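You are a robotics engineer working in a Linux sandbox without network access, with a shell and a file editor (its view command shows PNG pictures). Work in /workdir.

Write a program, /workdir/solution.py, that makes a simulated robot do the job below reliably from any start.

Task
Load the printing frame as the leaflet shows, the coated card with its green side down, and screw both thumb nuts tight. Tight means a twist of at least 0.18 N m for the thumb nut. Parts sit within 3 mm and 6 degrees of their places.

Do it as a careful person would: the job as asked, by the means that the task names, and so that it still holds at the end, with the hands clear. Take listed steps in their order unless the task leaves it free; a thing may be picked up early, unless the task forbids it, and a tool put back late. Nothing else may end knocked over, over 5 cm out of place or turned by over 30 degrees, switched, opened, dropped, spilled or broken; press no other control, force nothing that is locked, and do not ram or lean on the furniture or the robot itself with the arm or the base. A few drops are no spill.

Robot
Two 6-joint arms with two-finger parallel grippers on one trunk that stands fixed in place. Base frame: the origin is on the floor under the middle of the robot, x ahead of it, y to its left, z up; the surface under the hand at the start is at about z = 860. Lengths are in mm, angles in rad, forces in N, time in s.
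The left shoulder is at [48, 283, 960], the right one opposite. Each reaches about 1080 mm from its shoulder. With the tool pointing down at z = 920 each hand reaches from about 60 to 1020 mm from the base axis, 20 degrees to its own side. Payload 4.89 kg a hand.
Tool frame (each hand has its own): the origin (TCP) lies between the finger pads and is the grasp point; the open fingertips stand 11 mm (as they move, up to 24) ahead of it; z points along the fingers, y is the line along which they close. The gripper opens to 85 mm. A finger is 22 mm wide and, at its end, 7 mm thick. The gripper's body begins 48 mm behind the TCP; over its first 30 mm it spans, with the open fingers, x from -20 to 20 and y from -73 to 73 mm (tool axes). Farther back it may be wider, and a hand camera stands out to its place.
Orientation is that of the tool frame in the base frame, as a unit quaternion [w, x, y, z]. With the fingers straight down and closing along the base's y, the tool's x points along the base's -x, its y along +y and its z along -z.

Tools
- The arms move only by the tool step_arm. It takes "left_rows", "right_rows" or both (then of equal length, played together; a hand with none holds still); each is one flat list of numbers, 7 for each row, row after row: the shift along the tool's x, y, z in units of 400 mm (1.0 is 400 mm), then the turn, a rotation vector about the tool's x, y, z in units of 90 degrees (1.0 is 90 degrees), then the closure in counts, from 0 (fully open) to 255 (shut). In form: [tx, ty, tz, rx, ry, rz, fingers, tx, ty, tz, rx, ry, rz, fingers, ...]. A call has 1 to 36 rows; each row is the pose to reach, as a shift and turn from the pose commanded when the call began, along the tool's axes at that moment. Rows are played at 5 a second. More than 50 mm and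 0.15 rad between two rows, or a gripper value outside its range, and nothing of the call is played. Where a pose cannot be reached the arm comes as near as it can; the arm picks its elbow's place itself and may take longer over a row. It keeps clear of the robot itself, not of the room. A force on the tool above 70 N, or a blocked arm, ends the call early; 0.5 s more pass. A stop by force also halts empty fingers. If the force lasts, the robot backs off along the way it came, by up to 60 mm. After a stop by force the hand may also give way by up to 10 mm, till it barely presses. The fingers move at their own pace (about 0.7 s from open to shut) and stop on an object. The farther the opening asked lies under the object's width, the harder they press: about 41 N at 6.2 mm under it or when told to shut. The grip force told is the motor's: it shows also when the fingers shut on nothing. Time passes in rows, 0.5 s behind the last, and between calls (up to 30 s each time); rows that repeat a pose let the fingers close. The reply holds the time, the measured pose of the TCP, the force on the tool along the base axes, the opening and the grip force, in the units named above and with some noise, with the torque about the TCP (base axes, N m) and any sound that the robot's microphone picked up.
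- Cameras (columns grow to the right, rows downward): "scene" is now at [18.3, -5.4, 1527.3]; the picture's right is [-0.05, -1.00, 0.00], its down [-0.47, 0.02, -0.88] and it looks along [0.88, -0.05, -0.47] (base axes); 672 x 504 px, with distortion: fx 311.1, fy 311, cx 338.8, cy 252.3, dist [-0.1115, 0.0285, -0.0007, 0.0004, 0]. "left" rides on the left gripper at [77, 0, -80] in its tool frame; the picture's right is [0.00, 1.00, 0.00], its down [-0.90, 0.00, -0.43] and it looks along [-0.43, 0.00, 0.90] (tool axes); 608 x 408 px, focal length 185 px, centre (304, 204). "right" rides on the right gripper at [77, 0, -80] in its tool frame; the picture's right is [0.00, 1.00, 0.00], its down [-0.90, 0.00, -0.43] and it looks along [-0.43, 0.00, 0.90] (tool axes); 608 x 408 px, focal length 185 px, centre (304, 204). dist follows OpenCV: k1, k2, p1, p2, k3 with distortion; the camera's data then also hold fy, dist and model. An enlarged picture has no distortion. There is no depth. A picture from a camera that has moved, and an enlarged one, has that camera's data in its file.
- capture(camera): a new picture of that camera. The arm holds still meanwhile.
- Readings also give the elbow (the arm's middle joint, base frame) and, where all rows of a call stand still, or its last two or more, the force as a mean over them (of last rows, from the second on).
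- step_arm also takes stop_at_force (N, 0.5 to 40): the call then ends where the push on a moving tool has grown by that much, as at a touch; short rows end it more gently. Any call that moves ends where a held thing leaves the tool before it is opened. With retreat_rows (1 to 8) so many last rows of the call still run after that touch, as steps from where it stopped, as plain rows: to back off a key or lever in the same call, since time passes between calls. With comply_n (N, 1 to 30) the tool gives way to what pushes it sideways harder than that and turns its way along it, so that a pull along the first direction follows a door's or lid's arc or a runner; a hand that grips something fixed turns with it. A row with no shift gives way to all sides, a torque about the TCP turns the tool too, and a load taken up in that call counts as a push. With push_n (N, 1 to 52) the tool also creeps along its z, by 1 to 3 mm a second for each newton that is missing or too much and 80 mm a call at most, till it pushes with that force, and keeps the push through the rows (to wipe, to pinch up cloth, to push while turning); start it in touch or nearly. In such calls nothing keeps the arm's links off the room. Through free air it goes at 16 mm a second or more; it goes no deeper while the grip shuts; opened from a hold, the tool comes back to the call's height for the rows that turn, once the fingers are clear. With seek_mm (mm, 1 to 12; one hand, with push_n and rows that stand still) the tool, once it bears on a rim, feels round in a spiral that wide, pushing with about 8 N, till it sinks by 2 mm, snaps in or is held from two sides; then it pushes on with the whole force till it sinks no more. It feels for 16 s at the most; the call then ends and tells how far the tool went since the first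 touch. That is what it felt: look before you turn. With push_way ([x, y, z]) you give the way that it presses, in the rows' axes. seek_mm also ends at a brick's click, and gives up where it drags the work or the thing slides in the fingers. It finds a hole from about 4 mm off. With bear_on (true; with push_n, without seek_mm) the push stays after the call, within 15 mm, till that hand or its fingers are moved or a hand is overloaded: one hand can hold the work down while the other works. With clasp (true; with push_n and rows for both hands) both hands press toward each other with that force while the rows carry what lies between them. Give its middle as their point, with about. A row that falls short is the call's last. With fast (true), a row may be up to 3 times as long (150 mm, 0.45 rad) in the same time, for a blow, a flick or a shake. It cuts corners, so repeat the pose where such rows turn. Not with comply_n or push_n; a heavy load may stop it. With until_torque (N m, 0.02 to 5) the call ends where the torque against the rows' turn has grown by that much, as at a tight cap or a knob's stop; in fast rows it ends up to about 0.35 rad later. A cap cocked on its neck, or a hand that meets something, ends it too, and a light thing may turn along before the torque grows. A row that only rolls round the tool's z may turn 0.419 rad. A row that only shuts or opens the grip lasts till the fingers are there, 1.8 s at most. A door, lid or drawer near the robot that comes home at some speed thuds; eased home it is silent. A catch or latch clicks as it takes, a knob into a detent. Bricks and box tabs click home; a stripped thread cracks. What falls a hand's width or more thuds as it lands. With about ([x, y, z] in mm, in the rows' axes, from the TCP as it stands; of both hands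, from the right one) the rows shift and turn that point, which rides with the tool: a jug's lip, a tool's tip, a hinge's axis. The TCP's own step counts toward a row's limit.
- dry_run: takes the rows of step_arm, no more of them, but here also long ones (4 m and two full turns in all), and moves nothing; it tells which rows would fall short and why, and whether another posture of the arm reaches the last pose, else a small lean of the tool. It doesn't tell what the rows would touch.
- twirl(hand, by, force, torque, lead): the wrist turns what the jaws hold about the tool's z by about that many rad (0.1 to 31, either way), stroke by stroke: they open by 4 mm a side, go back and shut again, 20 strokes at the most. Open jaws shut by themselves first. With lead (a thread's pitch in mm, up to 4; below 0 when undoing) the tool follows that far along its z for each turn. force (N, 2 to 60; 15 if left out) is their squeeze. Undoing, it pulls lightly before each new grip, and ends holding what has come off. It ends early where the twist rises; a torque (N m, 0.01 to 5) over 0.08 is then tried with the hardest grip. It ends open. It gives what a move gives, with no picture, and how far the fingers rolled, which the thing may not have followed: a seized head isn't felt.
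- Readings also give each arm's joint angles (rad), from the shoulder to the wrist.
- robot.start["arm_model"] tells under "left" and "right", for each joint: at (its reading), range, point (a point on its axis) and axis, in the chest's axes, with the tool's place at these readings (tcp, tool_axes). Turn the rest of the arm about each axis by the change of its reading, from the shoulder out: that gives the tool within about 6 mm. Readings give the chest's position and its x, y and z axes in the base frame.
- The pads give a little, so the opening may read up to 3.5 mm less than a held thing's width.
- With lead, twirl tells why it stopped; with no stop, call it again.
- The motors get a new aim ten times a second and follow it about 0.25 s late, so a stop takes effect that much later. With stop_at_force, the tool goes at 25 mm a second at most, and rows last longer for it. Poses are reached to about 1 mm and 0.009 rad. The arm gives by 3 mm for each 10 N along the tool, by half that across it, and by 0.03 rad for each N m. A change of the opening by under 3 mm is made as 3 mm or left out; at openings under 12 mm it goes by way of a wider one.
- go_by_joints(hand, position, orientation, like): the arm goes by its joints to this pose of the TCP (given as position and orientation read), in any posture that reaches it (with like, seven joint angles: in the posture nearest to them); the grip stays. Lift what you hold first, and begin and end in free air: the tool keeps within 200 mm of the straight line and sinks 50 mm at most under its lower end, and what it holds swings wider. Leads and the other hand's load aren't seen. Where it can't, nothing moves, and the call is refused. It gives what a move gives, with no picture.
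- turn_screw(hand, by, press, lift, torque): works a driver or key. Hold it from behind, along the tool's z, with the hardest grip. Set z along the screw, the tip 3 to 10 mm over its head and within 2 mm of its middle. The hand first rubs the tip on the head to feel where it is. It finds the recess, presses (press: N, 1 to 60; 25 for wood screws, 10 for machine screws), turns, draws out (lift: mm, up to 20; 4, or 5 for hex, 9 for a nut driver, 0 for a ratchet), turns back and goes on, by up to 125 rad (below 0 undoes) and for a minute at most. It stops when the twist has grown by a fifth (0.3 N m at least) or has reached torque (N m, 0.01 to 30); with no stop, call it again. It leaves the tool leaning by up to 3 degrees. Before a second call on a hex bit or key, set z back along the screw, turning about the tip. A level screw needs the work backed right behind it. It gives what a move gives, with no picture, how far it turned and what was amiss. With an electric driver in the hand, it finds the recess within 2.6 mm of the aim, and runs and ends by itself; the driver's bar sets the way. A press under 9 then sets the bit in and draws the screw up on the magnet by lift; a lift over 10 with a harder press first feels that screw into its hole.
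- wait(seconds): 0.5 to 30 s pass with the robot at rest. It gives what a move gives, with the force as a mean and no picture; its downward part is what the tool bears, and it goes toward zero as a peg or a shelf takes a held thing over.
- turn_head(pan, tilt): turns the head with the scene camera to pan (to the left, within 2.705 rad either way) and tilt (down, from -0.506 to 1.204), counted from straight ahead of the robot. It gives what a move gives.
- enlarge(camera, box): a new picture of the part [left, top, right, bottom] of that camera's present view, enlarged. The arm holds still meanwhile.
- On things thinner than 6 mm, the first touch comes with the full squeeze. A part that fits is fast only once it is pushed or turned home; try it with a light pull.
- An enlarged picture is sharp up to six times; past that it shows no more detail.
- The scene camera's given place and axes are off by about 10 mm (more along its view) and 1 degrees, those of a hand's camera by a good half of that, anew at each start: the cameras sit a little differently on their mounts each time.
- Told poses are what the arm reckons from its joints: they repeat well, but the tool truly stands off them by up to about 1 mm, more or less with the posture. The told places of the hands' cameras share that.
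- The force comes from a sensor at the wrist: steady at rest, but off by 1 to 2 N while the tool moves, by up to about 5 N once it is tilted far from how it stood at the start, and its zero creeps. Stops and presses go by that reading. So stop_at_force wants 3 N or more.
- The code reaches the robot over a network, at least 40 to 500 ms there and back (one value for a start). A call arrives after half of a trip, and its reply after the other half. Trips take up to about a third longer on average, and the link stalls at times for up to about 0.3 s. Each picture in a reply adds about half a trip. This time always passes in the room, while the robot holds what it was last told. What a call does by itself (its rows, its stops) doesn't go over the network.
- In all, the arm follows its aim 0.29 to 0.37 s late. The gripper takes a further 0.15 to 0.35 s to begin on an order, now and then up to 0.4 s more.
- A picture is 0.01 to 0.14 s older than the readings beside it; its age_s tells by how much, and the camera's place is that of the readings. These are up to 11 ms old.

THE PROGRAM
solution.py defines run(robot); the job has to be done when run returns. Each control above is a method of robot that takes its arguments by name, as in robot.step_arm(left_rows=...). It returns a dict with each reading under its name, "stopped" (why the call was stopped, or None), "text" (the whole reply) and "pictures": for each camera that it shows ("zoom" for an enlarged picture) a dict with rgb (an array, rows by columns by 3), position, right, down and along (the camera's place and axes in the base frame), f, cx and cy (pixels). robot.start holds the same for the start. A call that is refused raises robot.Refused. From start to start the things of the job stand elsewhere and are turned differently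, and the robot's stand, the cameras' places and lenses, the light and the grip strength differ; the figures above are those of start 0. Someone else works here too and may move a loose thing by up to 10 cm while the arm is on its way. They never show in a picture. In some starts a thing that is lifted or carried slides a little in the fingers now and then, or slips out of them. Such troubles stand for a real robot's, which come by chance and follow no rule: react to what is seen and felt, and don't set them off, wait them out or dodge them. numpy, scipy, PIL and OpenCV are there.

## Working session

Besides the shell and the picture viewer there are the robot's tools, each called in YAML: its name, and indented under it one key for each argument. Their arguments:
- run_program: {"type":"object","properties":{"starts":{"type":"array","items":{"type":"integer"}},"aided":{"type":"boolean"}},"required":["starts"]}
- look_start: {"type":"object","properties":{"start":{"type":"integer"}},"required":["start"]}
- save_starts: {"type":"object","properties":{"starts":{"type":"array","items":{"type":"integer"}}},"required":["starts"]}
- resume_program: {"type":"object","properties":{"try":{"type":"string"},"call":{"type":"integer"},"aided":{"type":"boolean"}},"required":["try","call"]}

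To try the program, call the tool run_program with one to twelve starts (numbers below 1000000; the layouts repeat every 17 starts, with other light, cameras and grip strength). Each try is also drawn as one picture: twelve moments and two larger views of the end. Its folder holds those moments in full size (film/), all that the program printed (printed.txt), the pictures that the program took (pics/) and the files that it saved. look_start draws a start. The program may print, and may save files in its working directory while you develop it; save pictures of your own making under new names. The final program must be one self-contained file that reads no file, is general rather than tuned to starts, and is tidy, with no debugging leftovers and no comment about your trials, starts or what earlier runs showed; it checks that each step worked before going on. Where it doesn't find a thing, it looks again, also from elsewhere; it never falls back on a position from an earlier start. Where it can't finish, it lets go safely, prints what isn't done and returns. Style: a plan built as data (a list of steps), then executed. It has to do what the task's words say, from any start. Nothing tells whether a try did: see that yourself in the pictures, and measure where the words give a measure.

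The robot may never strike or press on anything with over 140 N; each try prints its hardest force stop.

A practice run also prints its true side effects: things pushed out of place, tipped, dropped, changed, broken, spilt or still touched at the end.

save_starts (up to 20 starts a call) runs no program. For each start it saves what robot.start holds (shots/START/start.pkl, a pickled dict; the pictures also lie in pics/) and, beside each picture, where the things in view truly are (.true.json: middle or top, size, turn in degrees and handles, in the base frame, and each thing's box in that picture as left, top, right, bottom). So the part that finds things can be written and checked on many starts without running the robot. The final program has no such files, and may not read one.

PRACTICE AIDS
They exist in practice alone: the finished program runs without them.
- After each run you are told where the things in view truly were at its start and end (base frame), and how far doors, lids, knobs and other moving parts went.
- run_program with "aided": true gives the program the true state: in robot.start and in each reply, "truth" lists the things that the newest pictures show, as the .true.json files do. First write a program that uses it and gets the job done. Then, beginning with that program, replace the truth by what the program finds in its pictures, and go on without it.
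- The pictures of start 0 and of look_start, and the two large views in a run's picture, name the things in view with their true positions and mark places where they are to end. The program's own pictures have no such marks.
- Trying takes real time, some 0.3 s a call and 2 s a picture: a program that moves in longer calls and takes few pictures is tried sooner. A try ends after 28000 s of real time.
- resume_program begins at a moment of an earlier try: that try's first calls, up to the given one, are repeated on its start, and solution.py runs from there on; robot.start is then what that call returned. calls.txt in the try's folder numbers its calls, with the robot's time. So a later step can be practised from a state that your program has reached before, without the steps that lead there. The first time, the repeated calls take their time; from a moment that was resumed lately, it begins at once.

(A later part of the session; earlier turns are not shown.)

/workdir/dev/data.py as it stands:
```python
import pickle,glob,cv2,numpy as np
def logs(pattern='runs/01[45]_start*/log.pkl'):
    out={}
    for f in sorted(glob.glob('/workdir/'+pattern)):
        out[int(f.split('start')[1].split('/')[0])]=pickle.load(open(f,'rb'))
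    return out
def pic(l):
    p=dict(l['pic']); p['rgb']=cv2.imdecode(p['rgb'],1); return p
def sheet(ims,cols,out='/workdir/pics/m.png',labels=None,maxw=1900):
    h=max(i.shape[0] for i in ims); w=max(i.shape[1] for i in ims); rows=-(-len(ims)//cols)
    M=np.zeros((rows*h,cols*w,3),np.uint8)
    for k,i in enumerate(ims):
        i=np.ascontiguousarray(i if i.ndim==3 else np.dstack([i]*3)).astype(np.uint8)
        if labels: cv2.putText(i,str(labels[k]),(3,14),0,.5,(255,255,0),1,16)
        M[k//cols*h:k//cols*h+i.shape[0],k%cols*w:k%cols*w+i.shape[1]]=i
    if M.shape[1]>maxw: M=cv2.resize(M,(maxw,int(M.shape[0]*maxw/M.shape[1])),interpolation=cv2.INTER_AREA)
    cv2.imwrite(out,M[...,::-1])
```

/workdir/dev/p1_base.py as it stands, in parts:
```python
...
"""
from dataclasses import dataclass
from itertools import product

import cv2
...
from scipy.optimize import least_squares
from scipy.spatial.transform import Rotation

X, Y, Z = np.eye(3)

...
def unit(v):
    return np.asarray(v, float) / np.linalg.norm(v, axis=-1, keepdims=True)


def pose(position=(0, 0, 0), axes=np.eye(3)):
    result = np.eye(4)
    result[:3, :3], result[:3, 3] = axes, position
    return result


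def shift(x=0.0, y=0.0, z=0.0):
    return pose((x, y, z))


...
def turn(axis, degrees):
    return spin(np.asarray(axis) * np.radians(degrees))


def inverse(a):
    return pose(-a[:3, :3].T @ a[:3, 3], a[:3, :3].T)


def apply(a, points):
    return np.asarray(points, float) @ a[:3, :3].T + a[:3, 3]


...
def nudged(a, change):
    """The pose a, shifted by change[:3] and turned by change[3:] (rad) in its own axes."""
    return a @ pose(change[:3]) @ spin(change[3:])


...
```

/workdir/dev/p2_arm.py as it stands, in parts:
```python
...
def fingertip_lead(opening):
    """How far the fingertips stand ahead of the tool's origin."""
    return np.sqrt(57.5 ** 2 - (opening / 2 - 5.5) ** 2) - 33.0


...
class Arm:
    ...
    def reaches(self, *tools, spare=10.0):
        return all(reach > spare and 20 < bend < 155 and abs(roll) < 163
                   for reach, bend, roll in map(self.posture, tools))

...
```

View /workdir/pics/m.png

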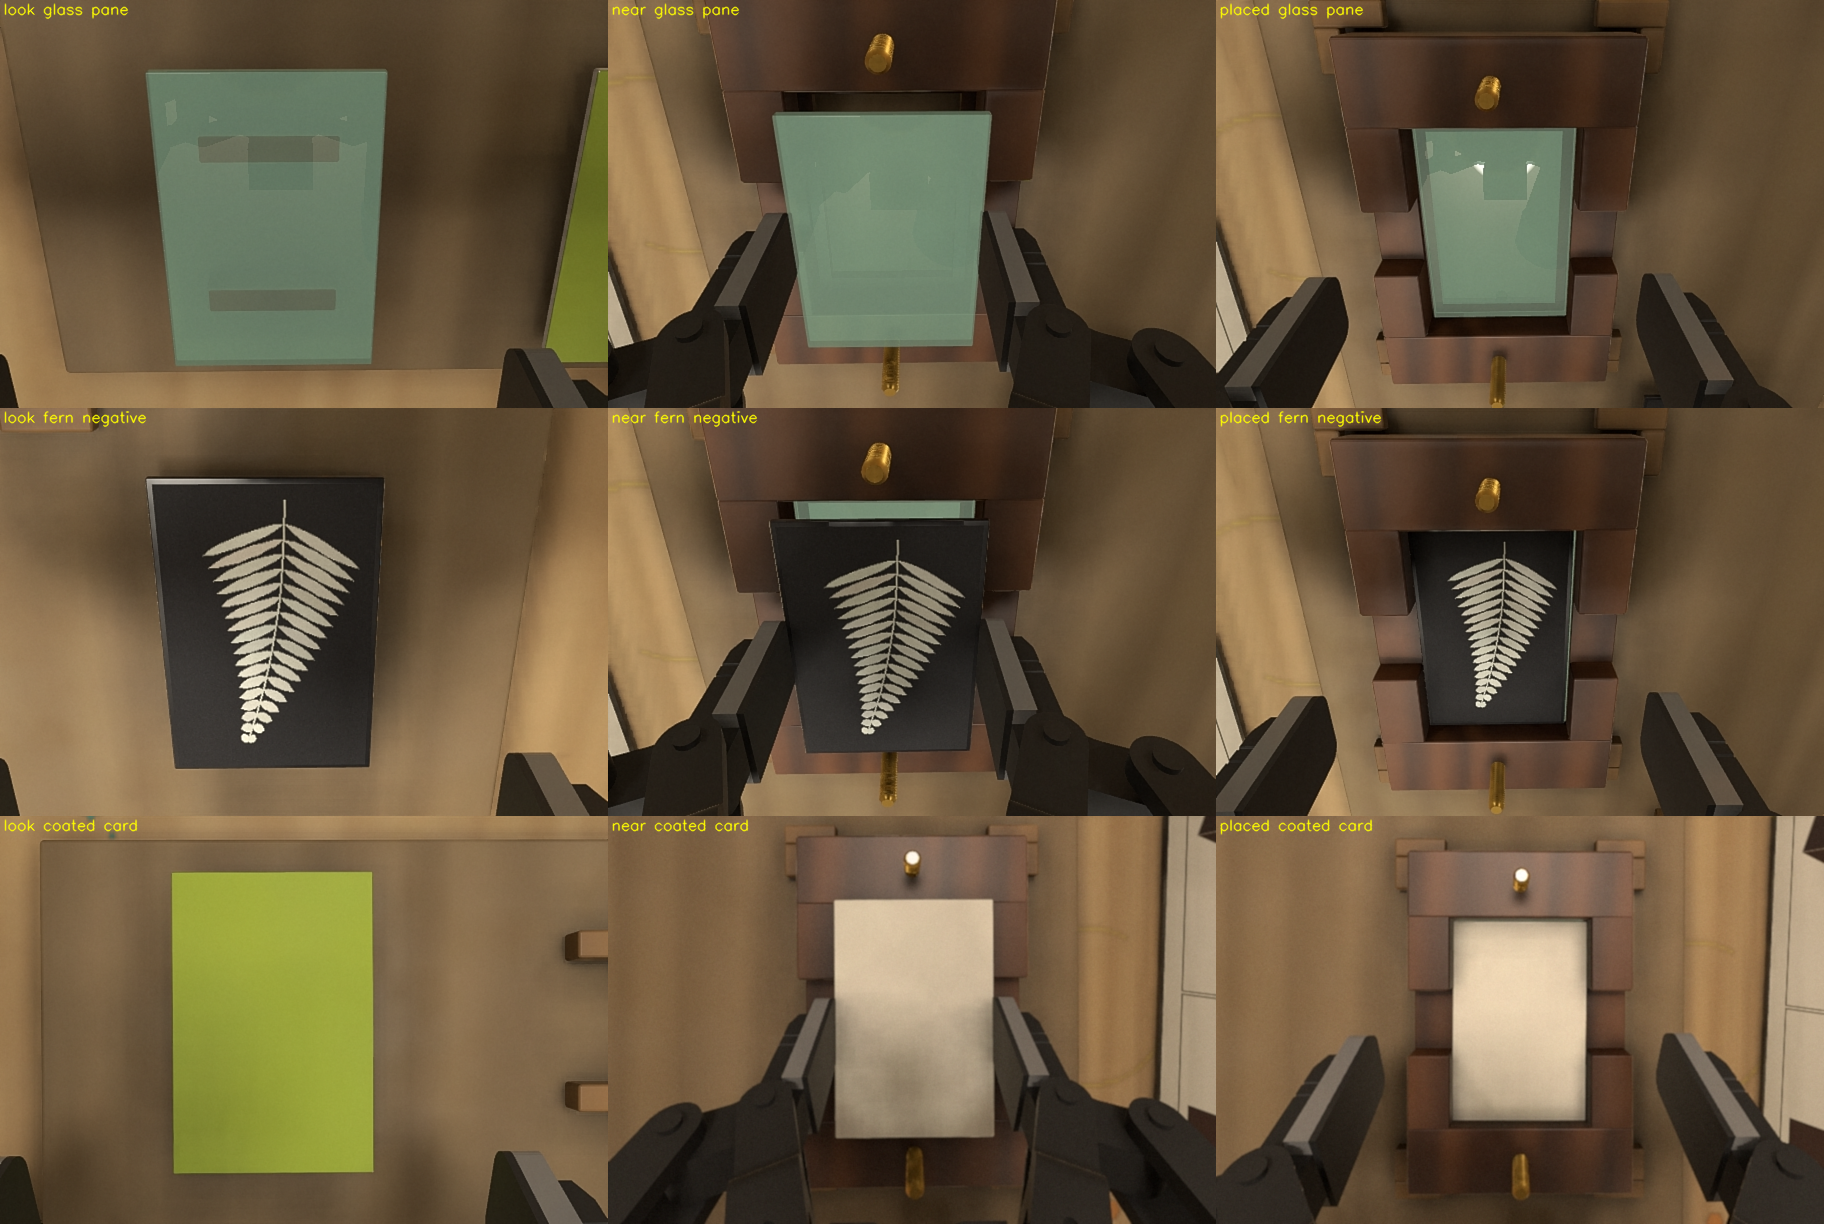

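View /workdir/pics/m2.png

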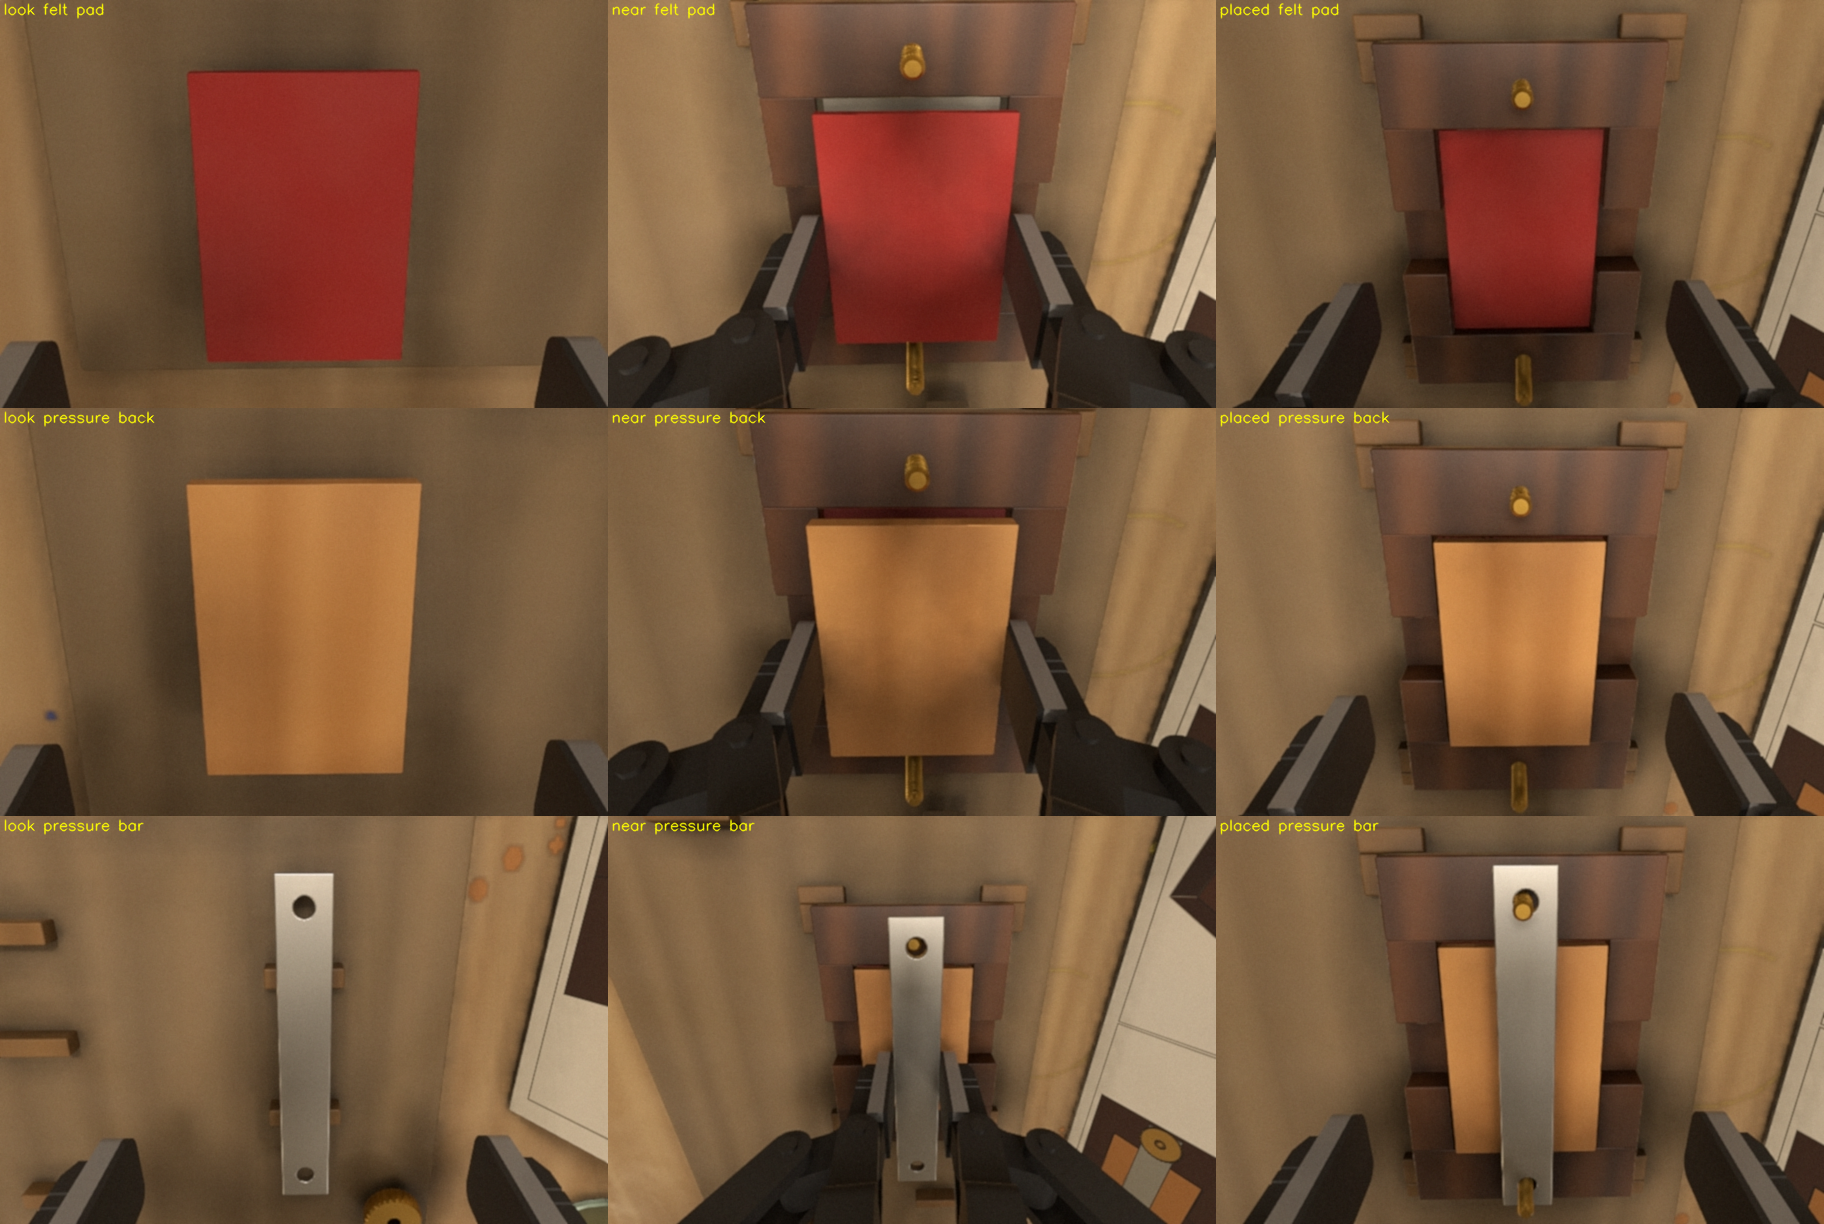

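```bash
cd /workdir/dev; cat > col.py <<'E'
from data import *
exec(open('p1_base.py').read())
D=logs()
def cam(p): return pose(p['position'],np.array([p['right'],p['down'],p['along']]).T)
def samp(p,pts):
    q=apply(inverse(cam(p)),pts); uv=(q[:,:2]/q[:,2:]*p['f']+[p['cx'],p['cy']]).round().astype(int)
    H,W=p['rgb'].shape[:2]; ok=(uv[:,0]>=0)&(uv[:,0]<W)&(uv[:,1]>=0)&(uv[:,1]<H)
    return cv2.GaussianBlur(p['rgb'],(0,0),1.5)[uv[ok,1],uv[ok,0]].astype(float)
def feat(c):
    l=np.log(c+4); return np.stack([l[:,0]-l[:,1],l[:,1]-l[:,2],l[:,1]],1)
def grid(c,hx,hy): return np.array([[c[0]+x,c[1]+y,c[2]] for x in np.linspace(-hx,hx,7) for y in np.linspace(-hy,hy,9)])
rows={}
for s,L in D.items():
    T={}
    for l in L[:17]:
        for t in l['truth']: T.setdefault(t['name'],t)
    g=np.array(T['glass pane']['centre']); F=g-[10,245,0]
    ref={}
    for l in L:
        p=pic(l)
        if l['tag'] in('scene all','survey'):
            b=np.median(feat(samp(p,grid(F+[-100,0,-11],20,60))),0); ref[l['cam']]=b
            t=np.median(feat(samp(p,grid(F+[-200,0,-19],15,200))),0)
            rows.setdefault('boardraw',[]).append(b); rows.setdefault('table',[]).append(t-b)
        for t in l['truth']:
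            n=t['name']
            if 'size' not in t or n not in('glass pane','fern negative','coated card','felt pad','pressure back','pressure bar'): continue
            if not (l['tag'] in('scene all','survey') or l['tag'].endswith(n)) or 5<t['tilt']<175 or l['tag'][:2]=='ho': continue
            c=samp(p,grid(t['centre'],t['size'][1]*.25 if l['cam']!='scene' else 1,t['size'][0]*.3))
            if len(c)<30: continue
            f=feat(c)-ref[l['cam']]
            if n=='fern negative':
                o=np.argsort(f[:,2]); rows.setdefault('black',[]).append(np.median(f[o[:8]],0)); rows.setdefault('fern',[]).append(np.median(f[o[-8:]],0))
            else: rows.setdefault(n+('/pale' if t['tilt']>90 else ''),[]).append(np.median(f,0))
        if l['tag'].startswith('placed glass'):
            for sx in(-38,38):
              for sy in (-40,40): rows.setdefault('frame',[]).append(np.median(feat(samp(p,grid(F+[sx,sy,7],2,10)))-ref[l['cam']],0))
        if l['tag'].startswith('placed'):
            for sy in (-56,56): 
              for sx in(-25,25): rows.setdefault('frame2',[]).append(np.median(feat(samp(p,grid(F+[sx,sy,7],8,3)))-ref[l['cam']],0))
np.set_printoptions(precision=2,suppress=True)
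for k,v in rows.items():
    v=np.array(v); v=v[np.isfinite(v).all(1)]; print(f'{k:18s}',len(v),'med',np.median(v,0),'sd',v.std(0),'min',v.min(0),'max',v.max(0))
E
python3 col.py 2>&1 | grep -v Warn
python3 - <<'E'
from data import *
D=logs()
ims=[];lb=[]
for s in D:
  for l in D[s]:
    if l['tag']=='nutlook': ims.append(cv2.resize(pic(l)['rgb'][:,100:508],(236,236),interpolation=cv2.INTER_AREA)); lb.append(s)
sheet(ims,8,labels=lb)
E
```

```text
boardraw           24 med [0.2  0.32 4.62] sd [0.03 0.04 0.11] min [0.09 0.22 4.36] max [0.24 0.37 4.8 ]
table              24 med [0.02 0.06 0.24] sd [0.01 0.01 0.08] min [0.   0.05 0.02] max [0.05 0.08 0.35]
glass pane         76 med [-0.38 -0.16  0.26] sd [0.06 0.03 0.12] min [-0.4  -0.18 -0.05] max [-0.   -0.    0.58]
black              72 med [-0.13 -0.25 -1.07] sd [0.03 0.04 0.32] min [-0.18 -0.29 -1.54] max [-0.   -0.03 -0.04]
fern               72 med [-0.17 -0.2   0.47] sd [0.03 0.04 0.19] min [-0.19 -0.26 -0.4 ] max [-0.01 -0.01  0.86]
coated card        75 med [-0.27  0.64  0.45] sd [0.03 0.09 0.24] min [-0.28  0.04 -0.76] max [0.01 0.78 0.73]
felt pad           79 med [ 0.89 -0.14 -0.81] sd [0.13 0.03 0.16] min [ 0.01 -0.17 -1.13] max [ 0.95  0.01 -0.07]
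pressure back      55 med [0.18 0.25 0.1 ] sd [0.04 0.05 0.17] min [ 0.01  0.   -0.33] max [0.21 0.28 0.44]
pressure bar       54 med [-0.12 -0.16  0.02] sd [0.04 0.06 0.32] min [-0.17 -0.26 -0.5 ] max [0.03 0.07 0.83]
frame              32 med [ 0.08 -0.08 -0.49] sd [0.05 0.07 0.27] min [ 0.02 -0.17 -1.01] max [0.22 0.08 0.01]
frame2             152 med [ 0.1  -0.09 -0.44] sd [0.07 0.08 0.35] min [-0.15 -0.23 -1.12] max [0.24 0.11 0.14]
coated card/pale   21 med [-0.12 -0.15  0.5 ] sd [0.   0.   0.07] min [-0.12 -0.16  0.45] max [-0.11 -0.14  0.65]
```

View /workdir/pics/m.png

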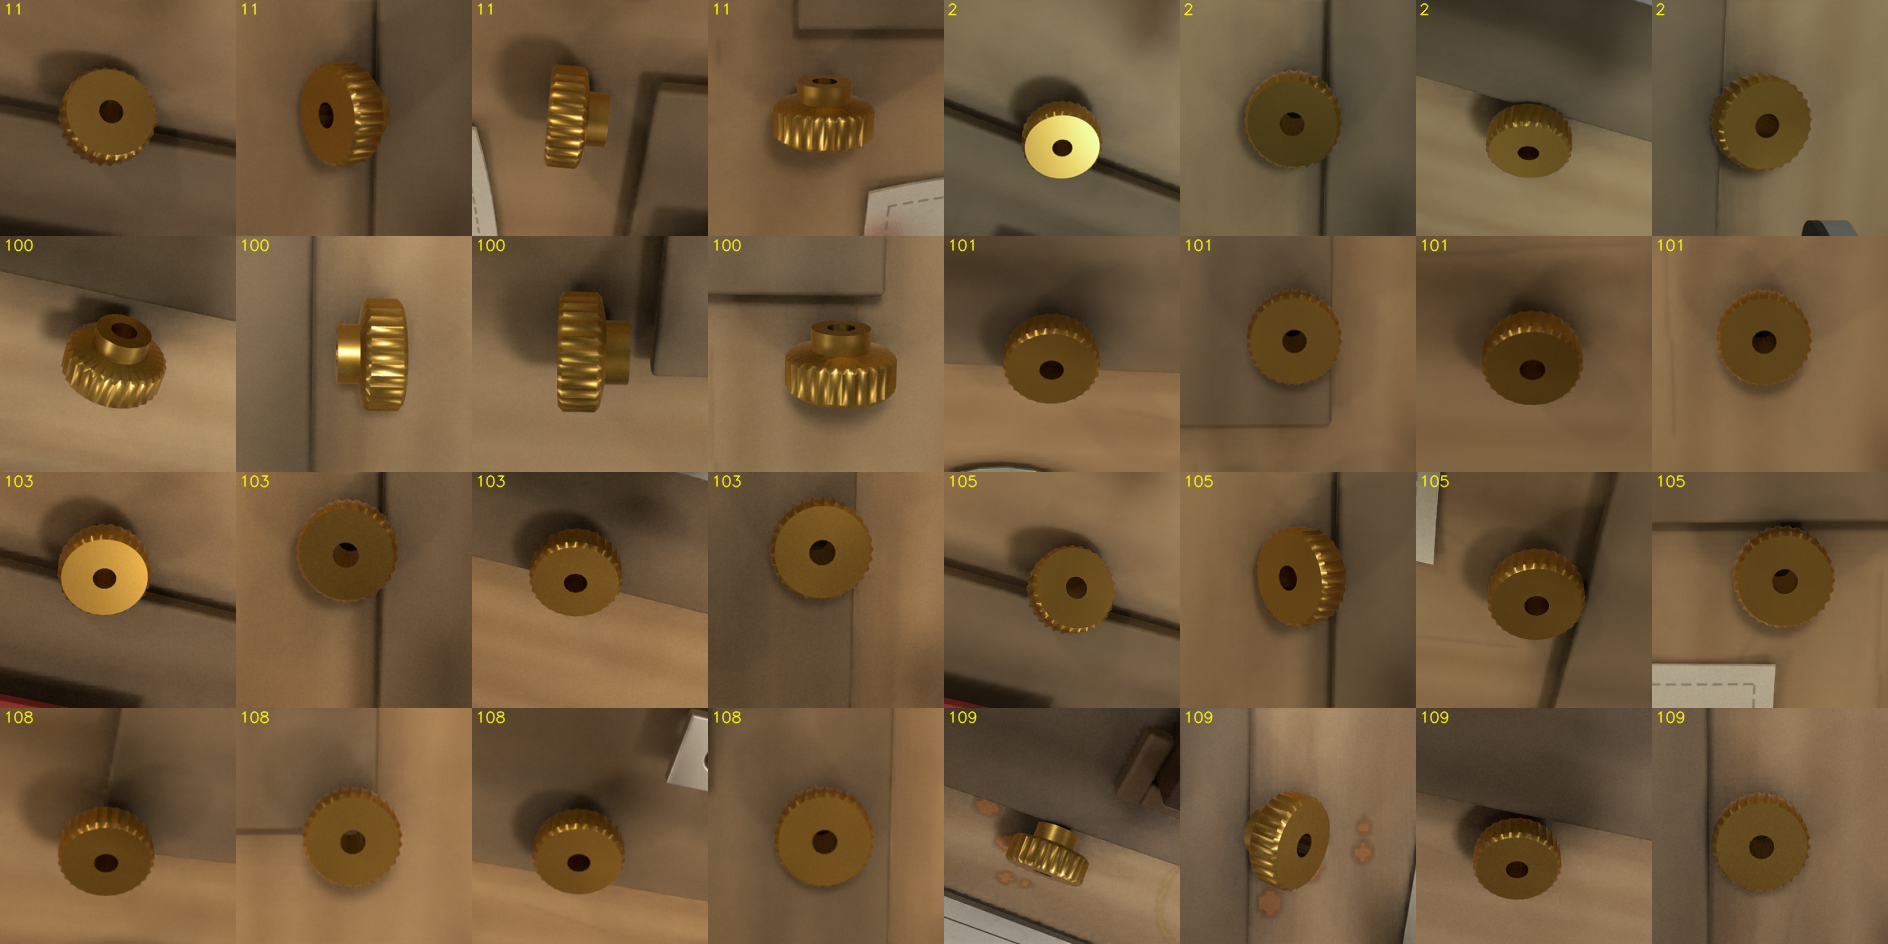

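```bash
cd /workdir/dev; cat > col2.py <<'E'
from data import *
exec(open('p1_base.py').read())
D=logs()
def feat(c):
    l=np.log(c+4); return np.stack([l[...,0]-l[...,1],l[...,1]-l[...,2],l[...,1]],-1)
ims=[];np.set_printoptions(precision=2,suppress=True)
for s in D:
  for l in D[s]:
    if l['tag']=='nutlook':
        f=feat(cv2.GaussianBlur(pic(l)['rgb'].astype(np.float32),(0,0),1.2))[:,100:508]
        ref=np.median(f.reshape(-1,3),0); f=f-ref
        m=f[...,1]>.3
        if len(ims)%4==0: print(s,np.percentile(f[m],[2,25,50,75,98],axis=0).T.ravel())
        ims.append(cv2.resize(np.clip(np.dstack([f[...,0]*200+60,f[...,1]*300+40,f[...,2]*-100]),0,255),(236,236),interpolation=cv2.INTER_AREA))
sheet(ims,8)
E
python3 col2.py
```

```text
11 [ 0.06  0.07  0.08  0.09  0.34  0.35  0.5   0.52  0.54  0.94 -1.26 -0.08
 -0.02 -0.01  0.16]
2 [-0.06 -0.    0.02  0.2   0.49  0.31  0.39  0.45  0.64  1.33 -1.34 -0.36
  0.6   0.69  0.81]
100 [ 0.02  0.1   0.16  0.23  0.56  0.35  0.51  0.66  0.91  1.18 -1.68 -0.71
 -0.47 -0.19  0.36]
101 [ 0.08  0.09  0.1   0.16  0.51  0.38  0.57  0.59  0.64  0.97 -1.79 -0.37
 -0.23 -0.21  0.01]
103 [ 0.02  0.03  0.04  0.13  0.38  0.35  0.48  0.49  0.52  1.2  -1.14 -0.11
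  0.4   0.54  0.67]
105 [ 0.07  0.08  0.08  0.09  0.32  0.36  0.54  0.55  0.56  1.   -1.21 -0.2
 -0.18 -0.13 -0.  ]
108 [ 0.07  0.09  0.1   0.16  0.51  0.39  0.57  0.59  0.65  1.02 -1.66 -0.35
 -0.27 -0.25 -0.  ]
109 [ 0.01  0.08  0.11  0.18  0.29  0.31  0.47  0.56  0.66  0.94 -1.36 -0.21
 -0.01  0.19  0.73]
```

View /workdir/pics/m.png

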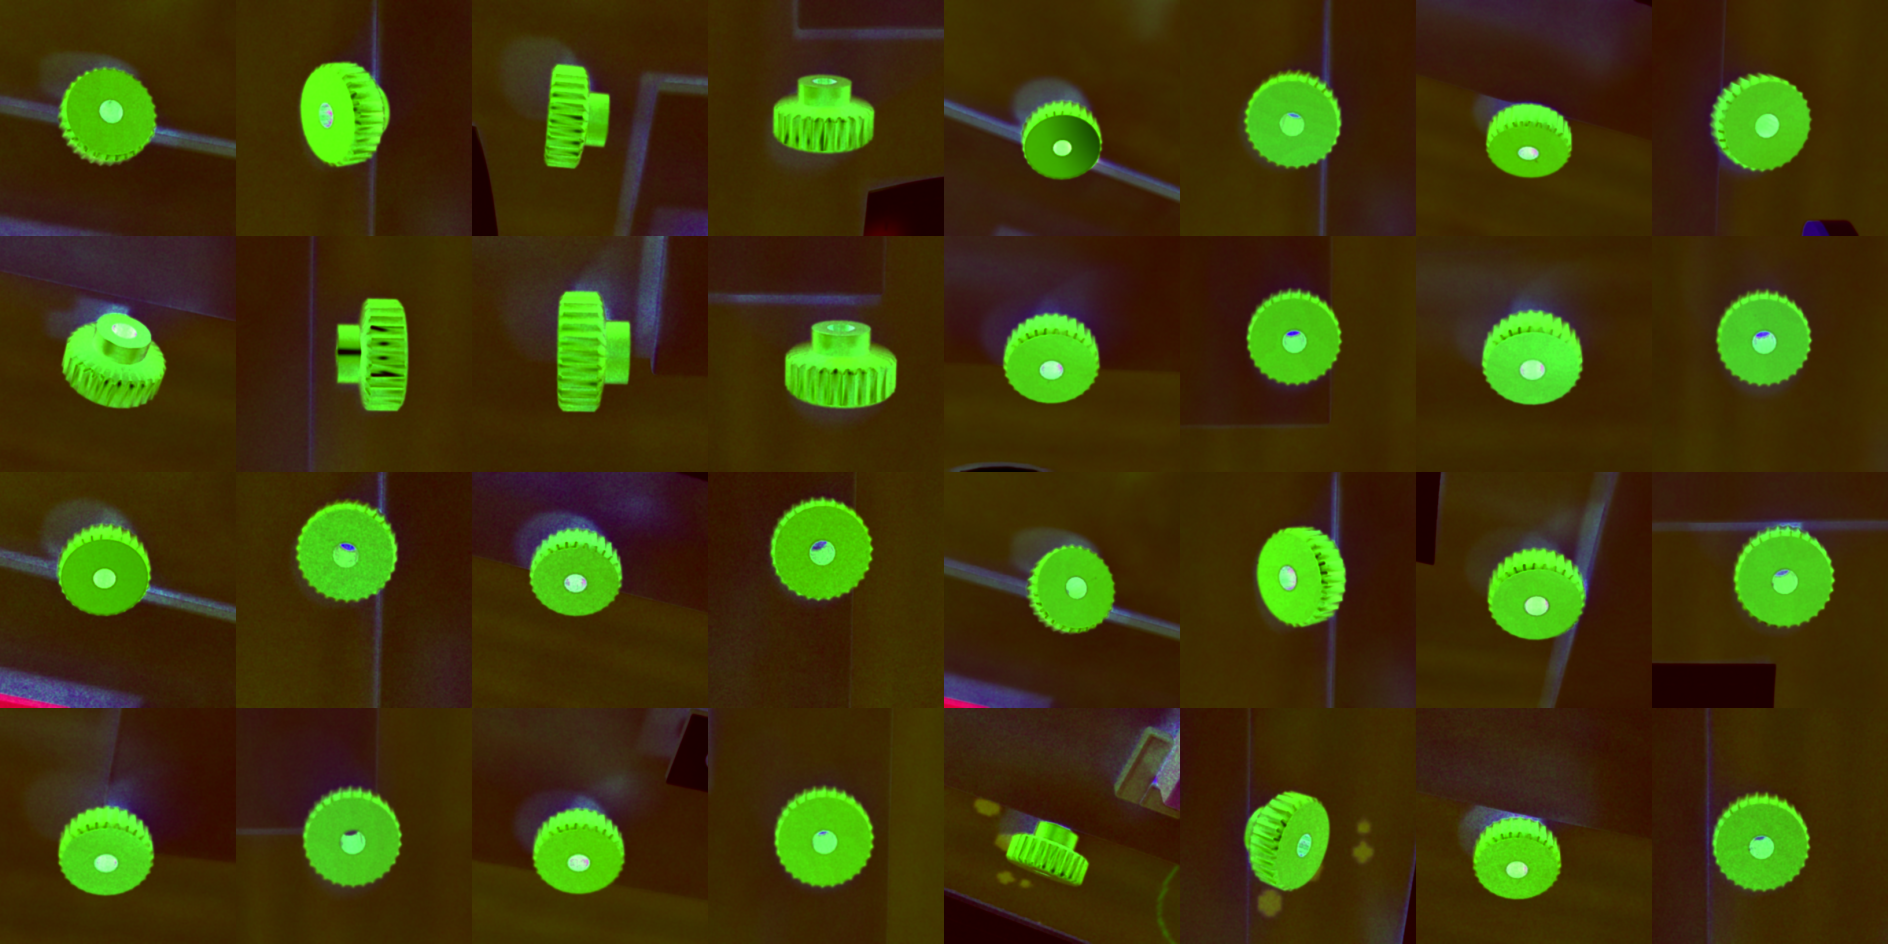

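```bash
cd /workdir/dev; cat > p3_kit.py <<'E'


# ---------------------------------------------------------------- shapes

def box(xs, ys, zs):
    """A box as (pose of its middle, half sizes)."""
    return pose(np.mean([xs, ys, zs], axis=1)), np.ptp([xs, ys, zs], axis=1) / 2


def carried(by, boxes):
    return [(by @ middle, half) for middle, half in boxes]


def corners(boxes):
    return np.vstack([apply(middle, np.array(list(product((-1, 1), repeat=3))) * half) for middle, half in boxes])


def crossings(origins, directions, boxes, margin=0.0):
    """Where rays enter and leave each box (boxes x rays); they miss it where enter > leave."""
    middles, halves = np.array([m for m, _ in boxes]), np.array([h for _, h in boxes])[:, None] + margin
    start = (np.atleast_2d(origins) - middles[:, None, :3, 3]) @ middles[:, :3, :3]
    along = np.atleast_2d(directions) @ middles[:, :3, :3] + 1e-9
    low, high = (-halves - start) / along, (halves - start) / along
    return np.minimum(low, high).max(axis=2), np.maximum(low, high).min(axis=2)


def height_under(points, boxes, margin=0.0):
    """The top of whatever stands at the points' places on the bench."""
    enter, leave = crossings(np.asarray(points) * (1, 1, 0), Z, boxes, np.array([margin, margin, 0]))
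    return np.where(enter < leave, leave, 0).max(axis=0)


def hand_boxes(opening):
    """The pads, knuckles, links and palm of a gripper, in its tool frame."""
    lead, half = fingertip_lead(opening), opening / 2
    boxes = [box((-20, 20), (-73, 73), (-78, -48))]
    for side in (-1, 1):
        boxes += [box((-11, 11), (side * half, side * (half + 7)), (lead - 38, lead)),
                  box((-8, 8), (side * (half + 5), side * (half + 15)), (lead - 48, lead - 14)),
                  box((-17, 17), (side * (half - 6), side * (half + 28)), (-50, lead - 37))]
    return boxes


WRIST_BOXES = [box((-42, 42), (-45, 45), (-190, -78)), box((40, 95), (-25, 25), (-110, -70)),
               box((-60, 60), (-60, 60), (-300, -190))]


def outline_edges(outline, z, up=1, spacing=1.5):
    """Points on a closed, level edge: rows of position, direction and the two faces' normals."""
    rows = []
    for a, b in zip(outline, np.roll(outline, -1, axis=0)):
        along = unit(np.append(np.subtract(b, a), 0))
        count = max(int(np.linalg.norm(np.subtract(b, a)) / spacing), 1)
        rows += [(np.append(a + np.subtract(b, a) * t, z), along, up * Z, np.cross(along, Z))
                 for t in (np.arange(count) + 0.5) / count]
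    return np.array(rows)


def rectangle(half_x, half_y):
    return np.array([(half_x, -half_y), (half_x, half_y), (-half_x, half_y), (-half_x, -half_y)])


def circle(radius, y=0.0, count=16):
    turns = np.arange(count) * 2 * np.pi / count
    return np.column_stack([np.cos(turns), np.sin(turns)]) * radius / np.cos(np.pi / count) + (0, y)


# ---------------------------------------------------------------- the kit

STUD_PLACES, STUD_RADIUS, STUD_HEIGHT = (-56.0, 56.0), 3.0, 21.0
FRAME_HEIGHT, BOARD_THICKNESS, RAIL_HEIGHT = 18.0, 8.0, 10.0
FRAME_HALF, POCKET_HALF, NOTCH_HALF, NOTCH_DEPTH = (46.0, 70.0), (29.2, 43.2), 13.5, 12.0


@dataclass(eq=False)
class Part:
    """A thing of the kit.  Its seat is the height of its middle over the frame's top."""
    name: str
    size: tuple
    colours: tuple
    seat: float = 0.0
    wrong_side: str = None
    holes: tuple = ()
    pose: np.ndarray = None
    home: np.ndarray = None

    @property
    def body(self):
        return [(np.eye(4), np.array(self.size) / 2)]

    @property
    def face_height(self):
        return self.size[2] / 2

    @cached_property
    def edges(self):
        outlines = [rectangle(self.size[0] / 2, self.size[1] / 2)] + [circle(4.0, y)[::-1] for y in self.holes]
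        return np.vstack([outline_edges(outlines[0], -self.face_height, -1)]
                         + [outline_edges(outline, self.face_height) for outline in outlines])


class Frame(Part):
    """The printing frame; its origin is the middle of its top."""
    face_height = 0.0

    @property
    def body(self):
        (outer_x, outer_y), (inner_x, inner_y) = FRAME_HALF, POCKET_HALF
        boxes = [box((-outer_x, outer_x), (-outer_y, outer_y), (-FRAME_HEIGHT, -NOTCH_DEPTH - 2))]
        for side, y in zip((-1, 1), STUD_PLACES):
            boxes += [box((-outer_x, outer_x), (side * inner_y, side * outer_y), (-FRAME_HEIGHT, 0)),
                      box((side * inner_x, side * outer_x), (-inner_y, inner_y), (-FRAME_HEIGHT, -NOTCH_DEPTH)),
                      box((-STUD_RADIUS, STUD_RADIUS), (y - STUD_RADIUS, y + STUD_RADIUS), (0, STUD_HEIGHT))]
            boxes += [box((side * inner_x, side * outer_x), (end * NOTCH_HALF, end * inner_y), (-FRAME_HEIGHT, 0))
                      for end in (-1, 1)]
        return boxes

    @cached_property
    def edges(self):
        (outer_x, outer_y), (inner_x, inner_y) = FRAME_HALF, POCKET_HALF
        right = [(inner_x, inner_y), (inner_x, NOTCH_HALF), (outer_x, NOTCH_HALF), (outer_x, outer_y)]
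        half = np.vstack([right, np.multiply(right, (-1, 1))[::-1]])
        return np.vstack([outline_edges(half, 0), outline_edges(-half, 0)]
                         + [outline_edges(circle(2.0, y), STUD_HEIGHT) for y in STUD_PLACES])
E
cat > p4_vision.py <<'E'


# ---------------------------------------------------------------- vision

# Colours as logarithms of red / green, green / blue and brightness against the bench: mean and spread.
COLOURS = {
    "wood": ((0.00, -0.02, -0.10), (0.03, 0.05, 0.40)),
    "teal": ((-0.39, -0.20, 0.10), (0.05, 0.05, 0.35)),
    "black": ((-0.14, -0.29, -1.20), (0.06, 0.08, 0.40)),
    "white": ((-0.18, -0.24, 0.30), (0.04, 0.05, 0.40)),
    "green": ((-0.28, 0.60, 0.25), (0.06, 0.15, 0.40)),
    "cream": ((-0.13, -0.19, 0.30), (0.035, 0.045, 0.35)),
    "red": ((0.85, -0.18, -0.95), (0.20, 0.10, 0.40)),
    "orange": ((0.17, 0.21, -0.05), (0.04, 0.07, 0.35)),
    "steel": ((-0.13, -0.21, 0.00), (0.04, 0.06, 0.50)),
    "mahogany": ((0.08, -0.13, -0.75), (0.08, 0.07, 0.40)),
}


def tones(rgb):
    red, green, blue = np.moveaxis(np.log(rgb + 4.0), -1, 0)
    return np.stack([red - green, green - blue, green], axis=-1)


def camera_pose(picture):
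    return pose(picture["position"], np.transpose([picture["right"], picture["down"], picture["along"]]))


class View:
    """A picture, where it was taken from, and the boxes that hide a part of it."""

    def __init__(self, picture, camera, bench_tone=0.0, screens=()):
        self.rgb = cv2.GaussianBlur(picture["rgb"].astype(np.float32), (0, 0), 1.0)
        self.focal, self.centre = picture["f"], np.array([picture["cx"], picture["cy"]]) - 0.5
        self.camera, self.bench_tone, self.screens = camera, bench_tone, list(screens)

    @property
    def eye(self):
        return self.camera[:3, 3]

    def project(self, points):
        local = apply(inverse(self.camera), points)
        return local[..., :2] / np.maximum(local[..., 2:], 1e-3) * self.focal + self.centre

    def rays(self, pixels):
        """Directions in the camera's own axes."""
        return np.concatenate([(pixels - self.centre) / self.focal, np.ones_like(pixels[..., :1])], axis=-1)

    def sample(self, pixels):
        return cv2.remap(self.rgb, pixels.astype(np.float32), None, cv2.INTER_LINEAR, borderMode=cv2.BORDER_REPLICATE)

    def shows(self, points, others=()):
        """Which points lie in the picture with nothing in front of them."""
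        pixels = self.project(points)
        seen = ((pixels > 3) & (pixels < np.array(self.rgb.shape[1::-1]) - 4)).all(axis=1)
        for boxes, margin in ((self.screens, 0.5), (others, -0.3)):
            if len(boxes):
                enter, leave = crossings(self.eye, points - self.eye, boxes, margin)
                seen &= ~((enter < leave) & (enter < 1) & (leave > 0)).any(axis=0)
        return seen

    def likeness(self, rgb, colours):
        """From 0 to 1, how much more like one of these colours than like bare wood each pixel is."""
        tone = tones(rgb) - self.bench_tone
        if "brass" in colours:
            glare = rgb[..., 1] > 235
            return np.maximum(expit((tone[..., 1] - tone[..., 0] - 0.23) * 30) * (tone[..., 0] > -0.16), glare)

        def distance(colour):
            return np.sum(((tone - COLOURS[colour][0]) / COLOURS[colour][1]) ** 2, axis=-1)
        return expit((np.minimum(distance("wood"), 14) - np.min([distance(c) for c in colours], axis=0)) / 2)

    def plan_view(self, plane, half_x, half_y, cell):
        """The picture laid flat on a plane: its grid of points, their colours and which are seen."""
        xs, ys = (np.arange(-(half // cell), half // cell + 1) * cell for half in (half_x, half_y))
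        grid = apply(plane, np.stack([*np.meshgrid(xs, ys, indexing="ij"), np.zeros((len(xs), len(ys)))], axis=-1))
        return grid, self.sample(self.project(grid)), self.shows(grid.reshape(-1, 3)).reshape(grid.shape[:2])


def spot(view, part, colours, around, reach, swing=90):
    """Places near a pose where the part's colours fill its outline and end there: (score, pose), best first."""
    cell = 1.0 if max(reach) < 40 else 2.0
    radius = np.hypot(*part.size[:2]) / 2 + 6
    grid, rgb, seen = view.plan_view(around @ shift(z=part.face_height), reach[0] + radius, reach[1] + radius, cell)
    like = ((view.likeness(rgb, colours) - 0.5) * seen).astype(np.float32)
    border = int(radius // cell)
    x, y = np.meshgrid(*[np.arange(-border, border + 1) * cell] * 2, indexing="ij")
    yaws = np.arange(-swing, swing + 1, 5 if swing > 20 else 2.5)
    scores = []
    for cos, sin in zip(np.cos(np.radians(yaws)), np.sin(np.radians(yaws))):
        beyond = np.maximum(abs(x * cos + y * sin) - part.size[0] / 2, abs(y * cos - x * sin) - part.size[1] / 2)
        inside, fringe = (beyond < 0) & (beyond > -part.solid_depth), (beyond > 0) & (beyond < 6)
        kernel = (inside / inside.sum() - 0.7 * fringe / fringe.sum()).astype(np.float32)
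        scores.append(cv2.filter2D(like, -1, kernel)[border:-border, border:-border] + 0.15)
    best, which = np.max(scores, axis=0), np.argmax(scores, axis=0)
    peaks = np.argwhere((best == ndimage.maximum_filter(best, int(30 / cell))) & (best > 0.4))
    found = [(best[i, j], pose(grid[i + border, j + border], around[:3, :3]) @ turn(Z, yaws[which[i, j]])
              @ shift(z=-part.face_height)) for i, j in peaks]
    return sorted(found, key=lambda item: -item[0])


def edge_marks(view, part, at, reach, others=()):
    """Look for the part's edges within a reach of where they should be.

    Returns the model points that found an edge, the normals (camera axes) of the planes through the
    camera and those edges, and the share of the visible points that found one close by.
    """
    points, along, top, flank = part.edges.transpose(1, 0, 2)
    to_eye = apply(inverse(at), view.eye) - points
    facing = np.maximum(np.sum(top * to_eye, axis=1), np.sum(flank * to_eye, axis=1)) > 0
    wanted = facing & view.shows(apply(at, points), others)
    points, along, scale = points[wanted], along[wanted], view.focal / np.linalg.norm(to_eye[wanted], axis=1)
    if len(points) < 20:
        return points[:0], points[:0], 0.0
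    pixels = view.project(apply(at, points))
    tangent = unit(view.project(apply(at, points + along)) - pixels)
    normal = tangent[:, ::-1] * (1, -1)
    width = max(reach * scale.mean(), 1.0)
    offsets = np.arange(-np.ceil(2 * width) - 2, np.ceil(2 * width) + 2.1, 0.5)
    lines = pixels[:, None] + offsets[:, None] * normal[:, None]
    profile = np.mean([view.sample(lines + slide * tangent[:, None]) for slide in (-2, -1, 0, 1, 2)], axis=0)
    slope = np.linalg.norm(profile[:, 2:] - profile[:, :-2], axis=2)
    before, here, after = slope[:, :-2], slope[:, 1:-1], slope[:, 2:]
    contrast = here / (profile[:, 2:-2].mean(axis=2) + 30)
    merit = ((here >= before) & (here > after) & (contrast > 0.015)) * contrast / (contrast + 0.08)
    choice = np.argmax(merit * np.exp(-(offsets[2:-2] / width) ** 2 / 2), axis=1)
    before, here, after, merit = (a[np.arange(len(points)), choice] for a in (before, here, after, merit))
    offset = offsets[2:-2][choice] + 0.25 * (before - after) / np.minimum(before - 2 * here + after, -1e-6)
    hit = merit > 0
    edge = (pixels + offset[:, None] * normal)[hit]
    planes = unit(np.cross(view.rays(edge), view.rays(edge + tangent[hit])))
    return points[hit], planes, np.mean(hit & (abs(offset) < np.maximum(0.4 * scale, 1.0)))


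def misfit(points, planes, at, camera):
    return np.sum(apply(inverse(camera) @ at, points) * planes, axis=1)


def fit_edges(views, part, guess, slack, others=(), reaches=(3.0, 2.0, 1.2, 0.7, 0.4)):
    """Settle a part's edges onto those in the views.  slack: how far (mm, rad) the guess may be out."""
    change = np.zeros(6)
    for reach in reaches:
        marks = [(*edge_marks(view, part, nudged(guess, change), reach, others)[:2], view) for view in views]

        def residuals(trial):
            at = nudged(guess, trial)
            return np.concatenate([softened(misfit(points, planes, at, view.camera), reach / 2) / 0.7
                                   for points, planes, view in marks] + [trial / slack])
        change = least_squares(residuals, change, method="lm", x_scale=slack, max_nfev=60).x
    at = nudged(guess, change)
    return at, min(edge_marks(view, part, at, reaches[-1], others)[2] for view in views)


def softened(errors, scale):
    """Errors whose squares grow only slowly beyond a scale, so that stray marks count for little."""
    return np.sign(errors) * scale * np.sqrt(np.log1p((errors / scale) ** 2))
E
python3 - <<'E'
s=open('p1_base.py').read()
s=s.replace("from dataclasses import dataclass\n","from dataclasses import dataclass\nfrom functools import cached_property\n").replace("import Rotation\n","import Rotation\nfrom scipy.special import expit\n")
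open('p1_base.py','w').write(s)
s=open('p3_kit.py').read()
s=s.replace("    home: np.ndarray = None\n","    home: np.ndarray = None\n    solid_depth = 30.0\n").replace("    face_height = 0.0\n","    face_height, solid_depth = 0.0, 16.0\n")
open('p3_kit.py','w').write(s)
E
cat > v0.py <<'E'
from data import *
for f in ('p1_base','p2_arm','p3_kit','p4_vision'): exec(open(f'/workdir/dev/{f}.py').read())
np.set_printoptions(precision=2,suppress=True,linewidth=200)
P={p.name:p for p in [Part('glass pane',(56,84,3),('teal',)),Part('fern negative',(56,84,2),('black','white')),Part('coated card',(56,84,3),('cream','green')),Part('felt pad',(56,84,3),('red',)),Part('pressure back',(56,84,6),('orange',)),Part('pressure bar',(20,134,4),('steel',),holes=STUD_PLACES)]}
FR=Frame('frame',(92,140,18),('mahogany',))
def tone_of(l):
    p=pic(l); v=View(p,camera_pose(p),screens=[] if l['tool'] is None else carried(l['tool'],hand_boxes(l['width'])))
    g,rgb,seen=v.plan_view(shift(700,0,865),250,400,5); return np.median(tones(rgb[seen]),0)
def mkview(l,tone,corr=np.eye(4)):
    p=pic(l); return View(p,camera_pose(p)@corr,tone,[] if l['tool'] is None else carried(l['tool'],hand_boxes(l['width'])))
def truth(l,name):
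    for t in l['truth']:
        if t['name']==name: return t
def tpose(t):
    c=np.array(t['centre']); 
    if t['size'][2]==3: c[2]+=.5
    return pose(c)@turn(Z,(t['yaw']+180)%180-90)
def draw(v,items,boxes=()):
    im=v.rgb.astype(np.uint8).copy()
    for part,at in items:
        for u in v.project(apply(at,part.edges[:,0])): cv2.circle(im,tuple(int(x) for x in (u*16).round()),8,(0,255,255),-1,16,4)
    for b in boxes:
        c=v.project(corners([b]))
        if np.abs(c).max()<1e4: cv2.polylines(im,[cv2.convexHull(c.astype(np.int32))],True,(255,0,255))
    return im
E
python3 - <<'E'
exec(open('v0.py').read())
import time
D=logs(); ims=[]
for s,L in D.items():
    tn={l['cam']:tone_of(l) for l in L if l['tag'] in('scene all','survey')}
    l=L[0]; v=mkview(l,tn['scene']); out=[]
    t0=time.time()
    for n,p in list(P.items())+[('frame',FR)]:
        c=spot(v,p,p.colours,shift(760,0,880),(220,480))
        t=truth(l,n)
        out.append(f"{n[:10]} {[round(float(x[0]),2) for x in c[:2]]} {(c[0][1][:2,3]-(t['centre'][:2] if t else 0)).round() if c else ''}")
    print(s,round(time.time()-t0,1),' | '.join(out))
    for l in L:
        if l['tag'] in('near glass pane','near pressure bar','look felt pad') and len(ims)<9: v=mkview(l,0); ims.append(draw(v,[],v.screens))
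sheet(ims,3)
E
```

```text
11 2.5 glass pane [0.95] [-41.  -7.] | fern negat [0.9, 0.67] [-36.  -2.] | coated car [0.92, 0.67] [-34.  -5.] | felt pad [0.76] [-34.  11.] | pressure b [0.81] [-42.   7.] | pressure b [0.86, 0.69] [-42.   8.] | frame [0.67, 0.42] [842. -18.]
2 2.4 glass pane [0.97] [-11.   7.] | fern negat [0.76, 0.66] [-8.  4.] | coated car [0.82, 0.66] [-10.   5.] | felt pad [0.67] [2. 3.] | pressure b [0.72] [0. 3.] | pressure b [0.89, 0.63] [-2.  6.] | frame [0.61, 0.46] [876.  76.]
100 2.4 glass pane [0.98] [  5. -15.] | fern negat [0.86, 0.65] [  4. -12.] | coated car [0.79, 0.65] [  6. -13.] | felt pad [0.66, 0.64] [ 10. -15.] | pressure b [0.72] [ 12. -11.] | pressure b [0.78, 0.68] [  8. -12.] | frame [0.61, 0.41] [840. -84.]
101 2.4 glass pane [0.98] [ -3. -13.] | fern negat [0.86, 0.7] [ -6. -10.] | coated car [0.81, 0.69] [ -2. -11.] | felt pad [0.69] [-6. -7.] | pressure b [0.75, 0.42] [-16.  -7.] | pressure b [0.81, 0.72] [-8. -8.] | frame [0.6] [826. -82.]
103 2.4 glass pane [0.82] [45. 17.] | fern negat [0.67, 0.66] [44. 10.] | coated car [0.67, 0.66] [32. 11.] | felt pad [0.72, 0.71] [52.  9.] | pressure b [0.73, 0.73] [48. 15.] | pressure b [0.63, 0.63] [ -32. -208.] | frame [0.5, 0.49] [934.  24.]
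105 2.4 glass pane [0.97] [-5. 23.] | fern negat [0.77, 0.66] [-4. 20.] | coated car [0.76, 0.66] [-6. 21.] | felt pad [0.69] [ 8. 21.] | pressure b [0.74] [-8. 19.] | pressure b [0.78, 0.65] [ 4. 24.] | frame [0.56, 0.54] [832.  42.]
108 2.4 glass pane [0.96] [-1.  9.] | fern negat [0.87, 0.72] [-4.  8.] | coated car [0.72, 0.7] [-2.  9.] | felt pad [0.73] [-4. 11.] | pressure b [0.74, 0.44] [0. 9.] | pressure b [0.85, 0.64] [-6. 10.] | frame [0.57] [828.  38.]
109 2.4 glass pane [0.98] [-13.   3.] | fern negat [0.85, 0.71] [-12.   2.] | coated car [0.79, 0.71] [-10.   3.] | felt pad [0.71] [-2.  7.] | pressure b [0.76, 0.42] [-4.  5.] | pressure b [0.8, 0.65] [-8.  6.] | frame [0.6] [824.  34.]
```

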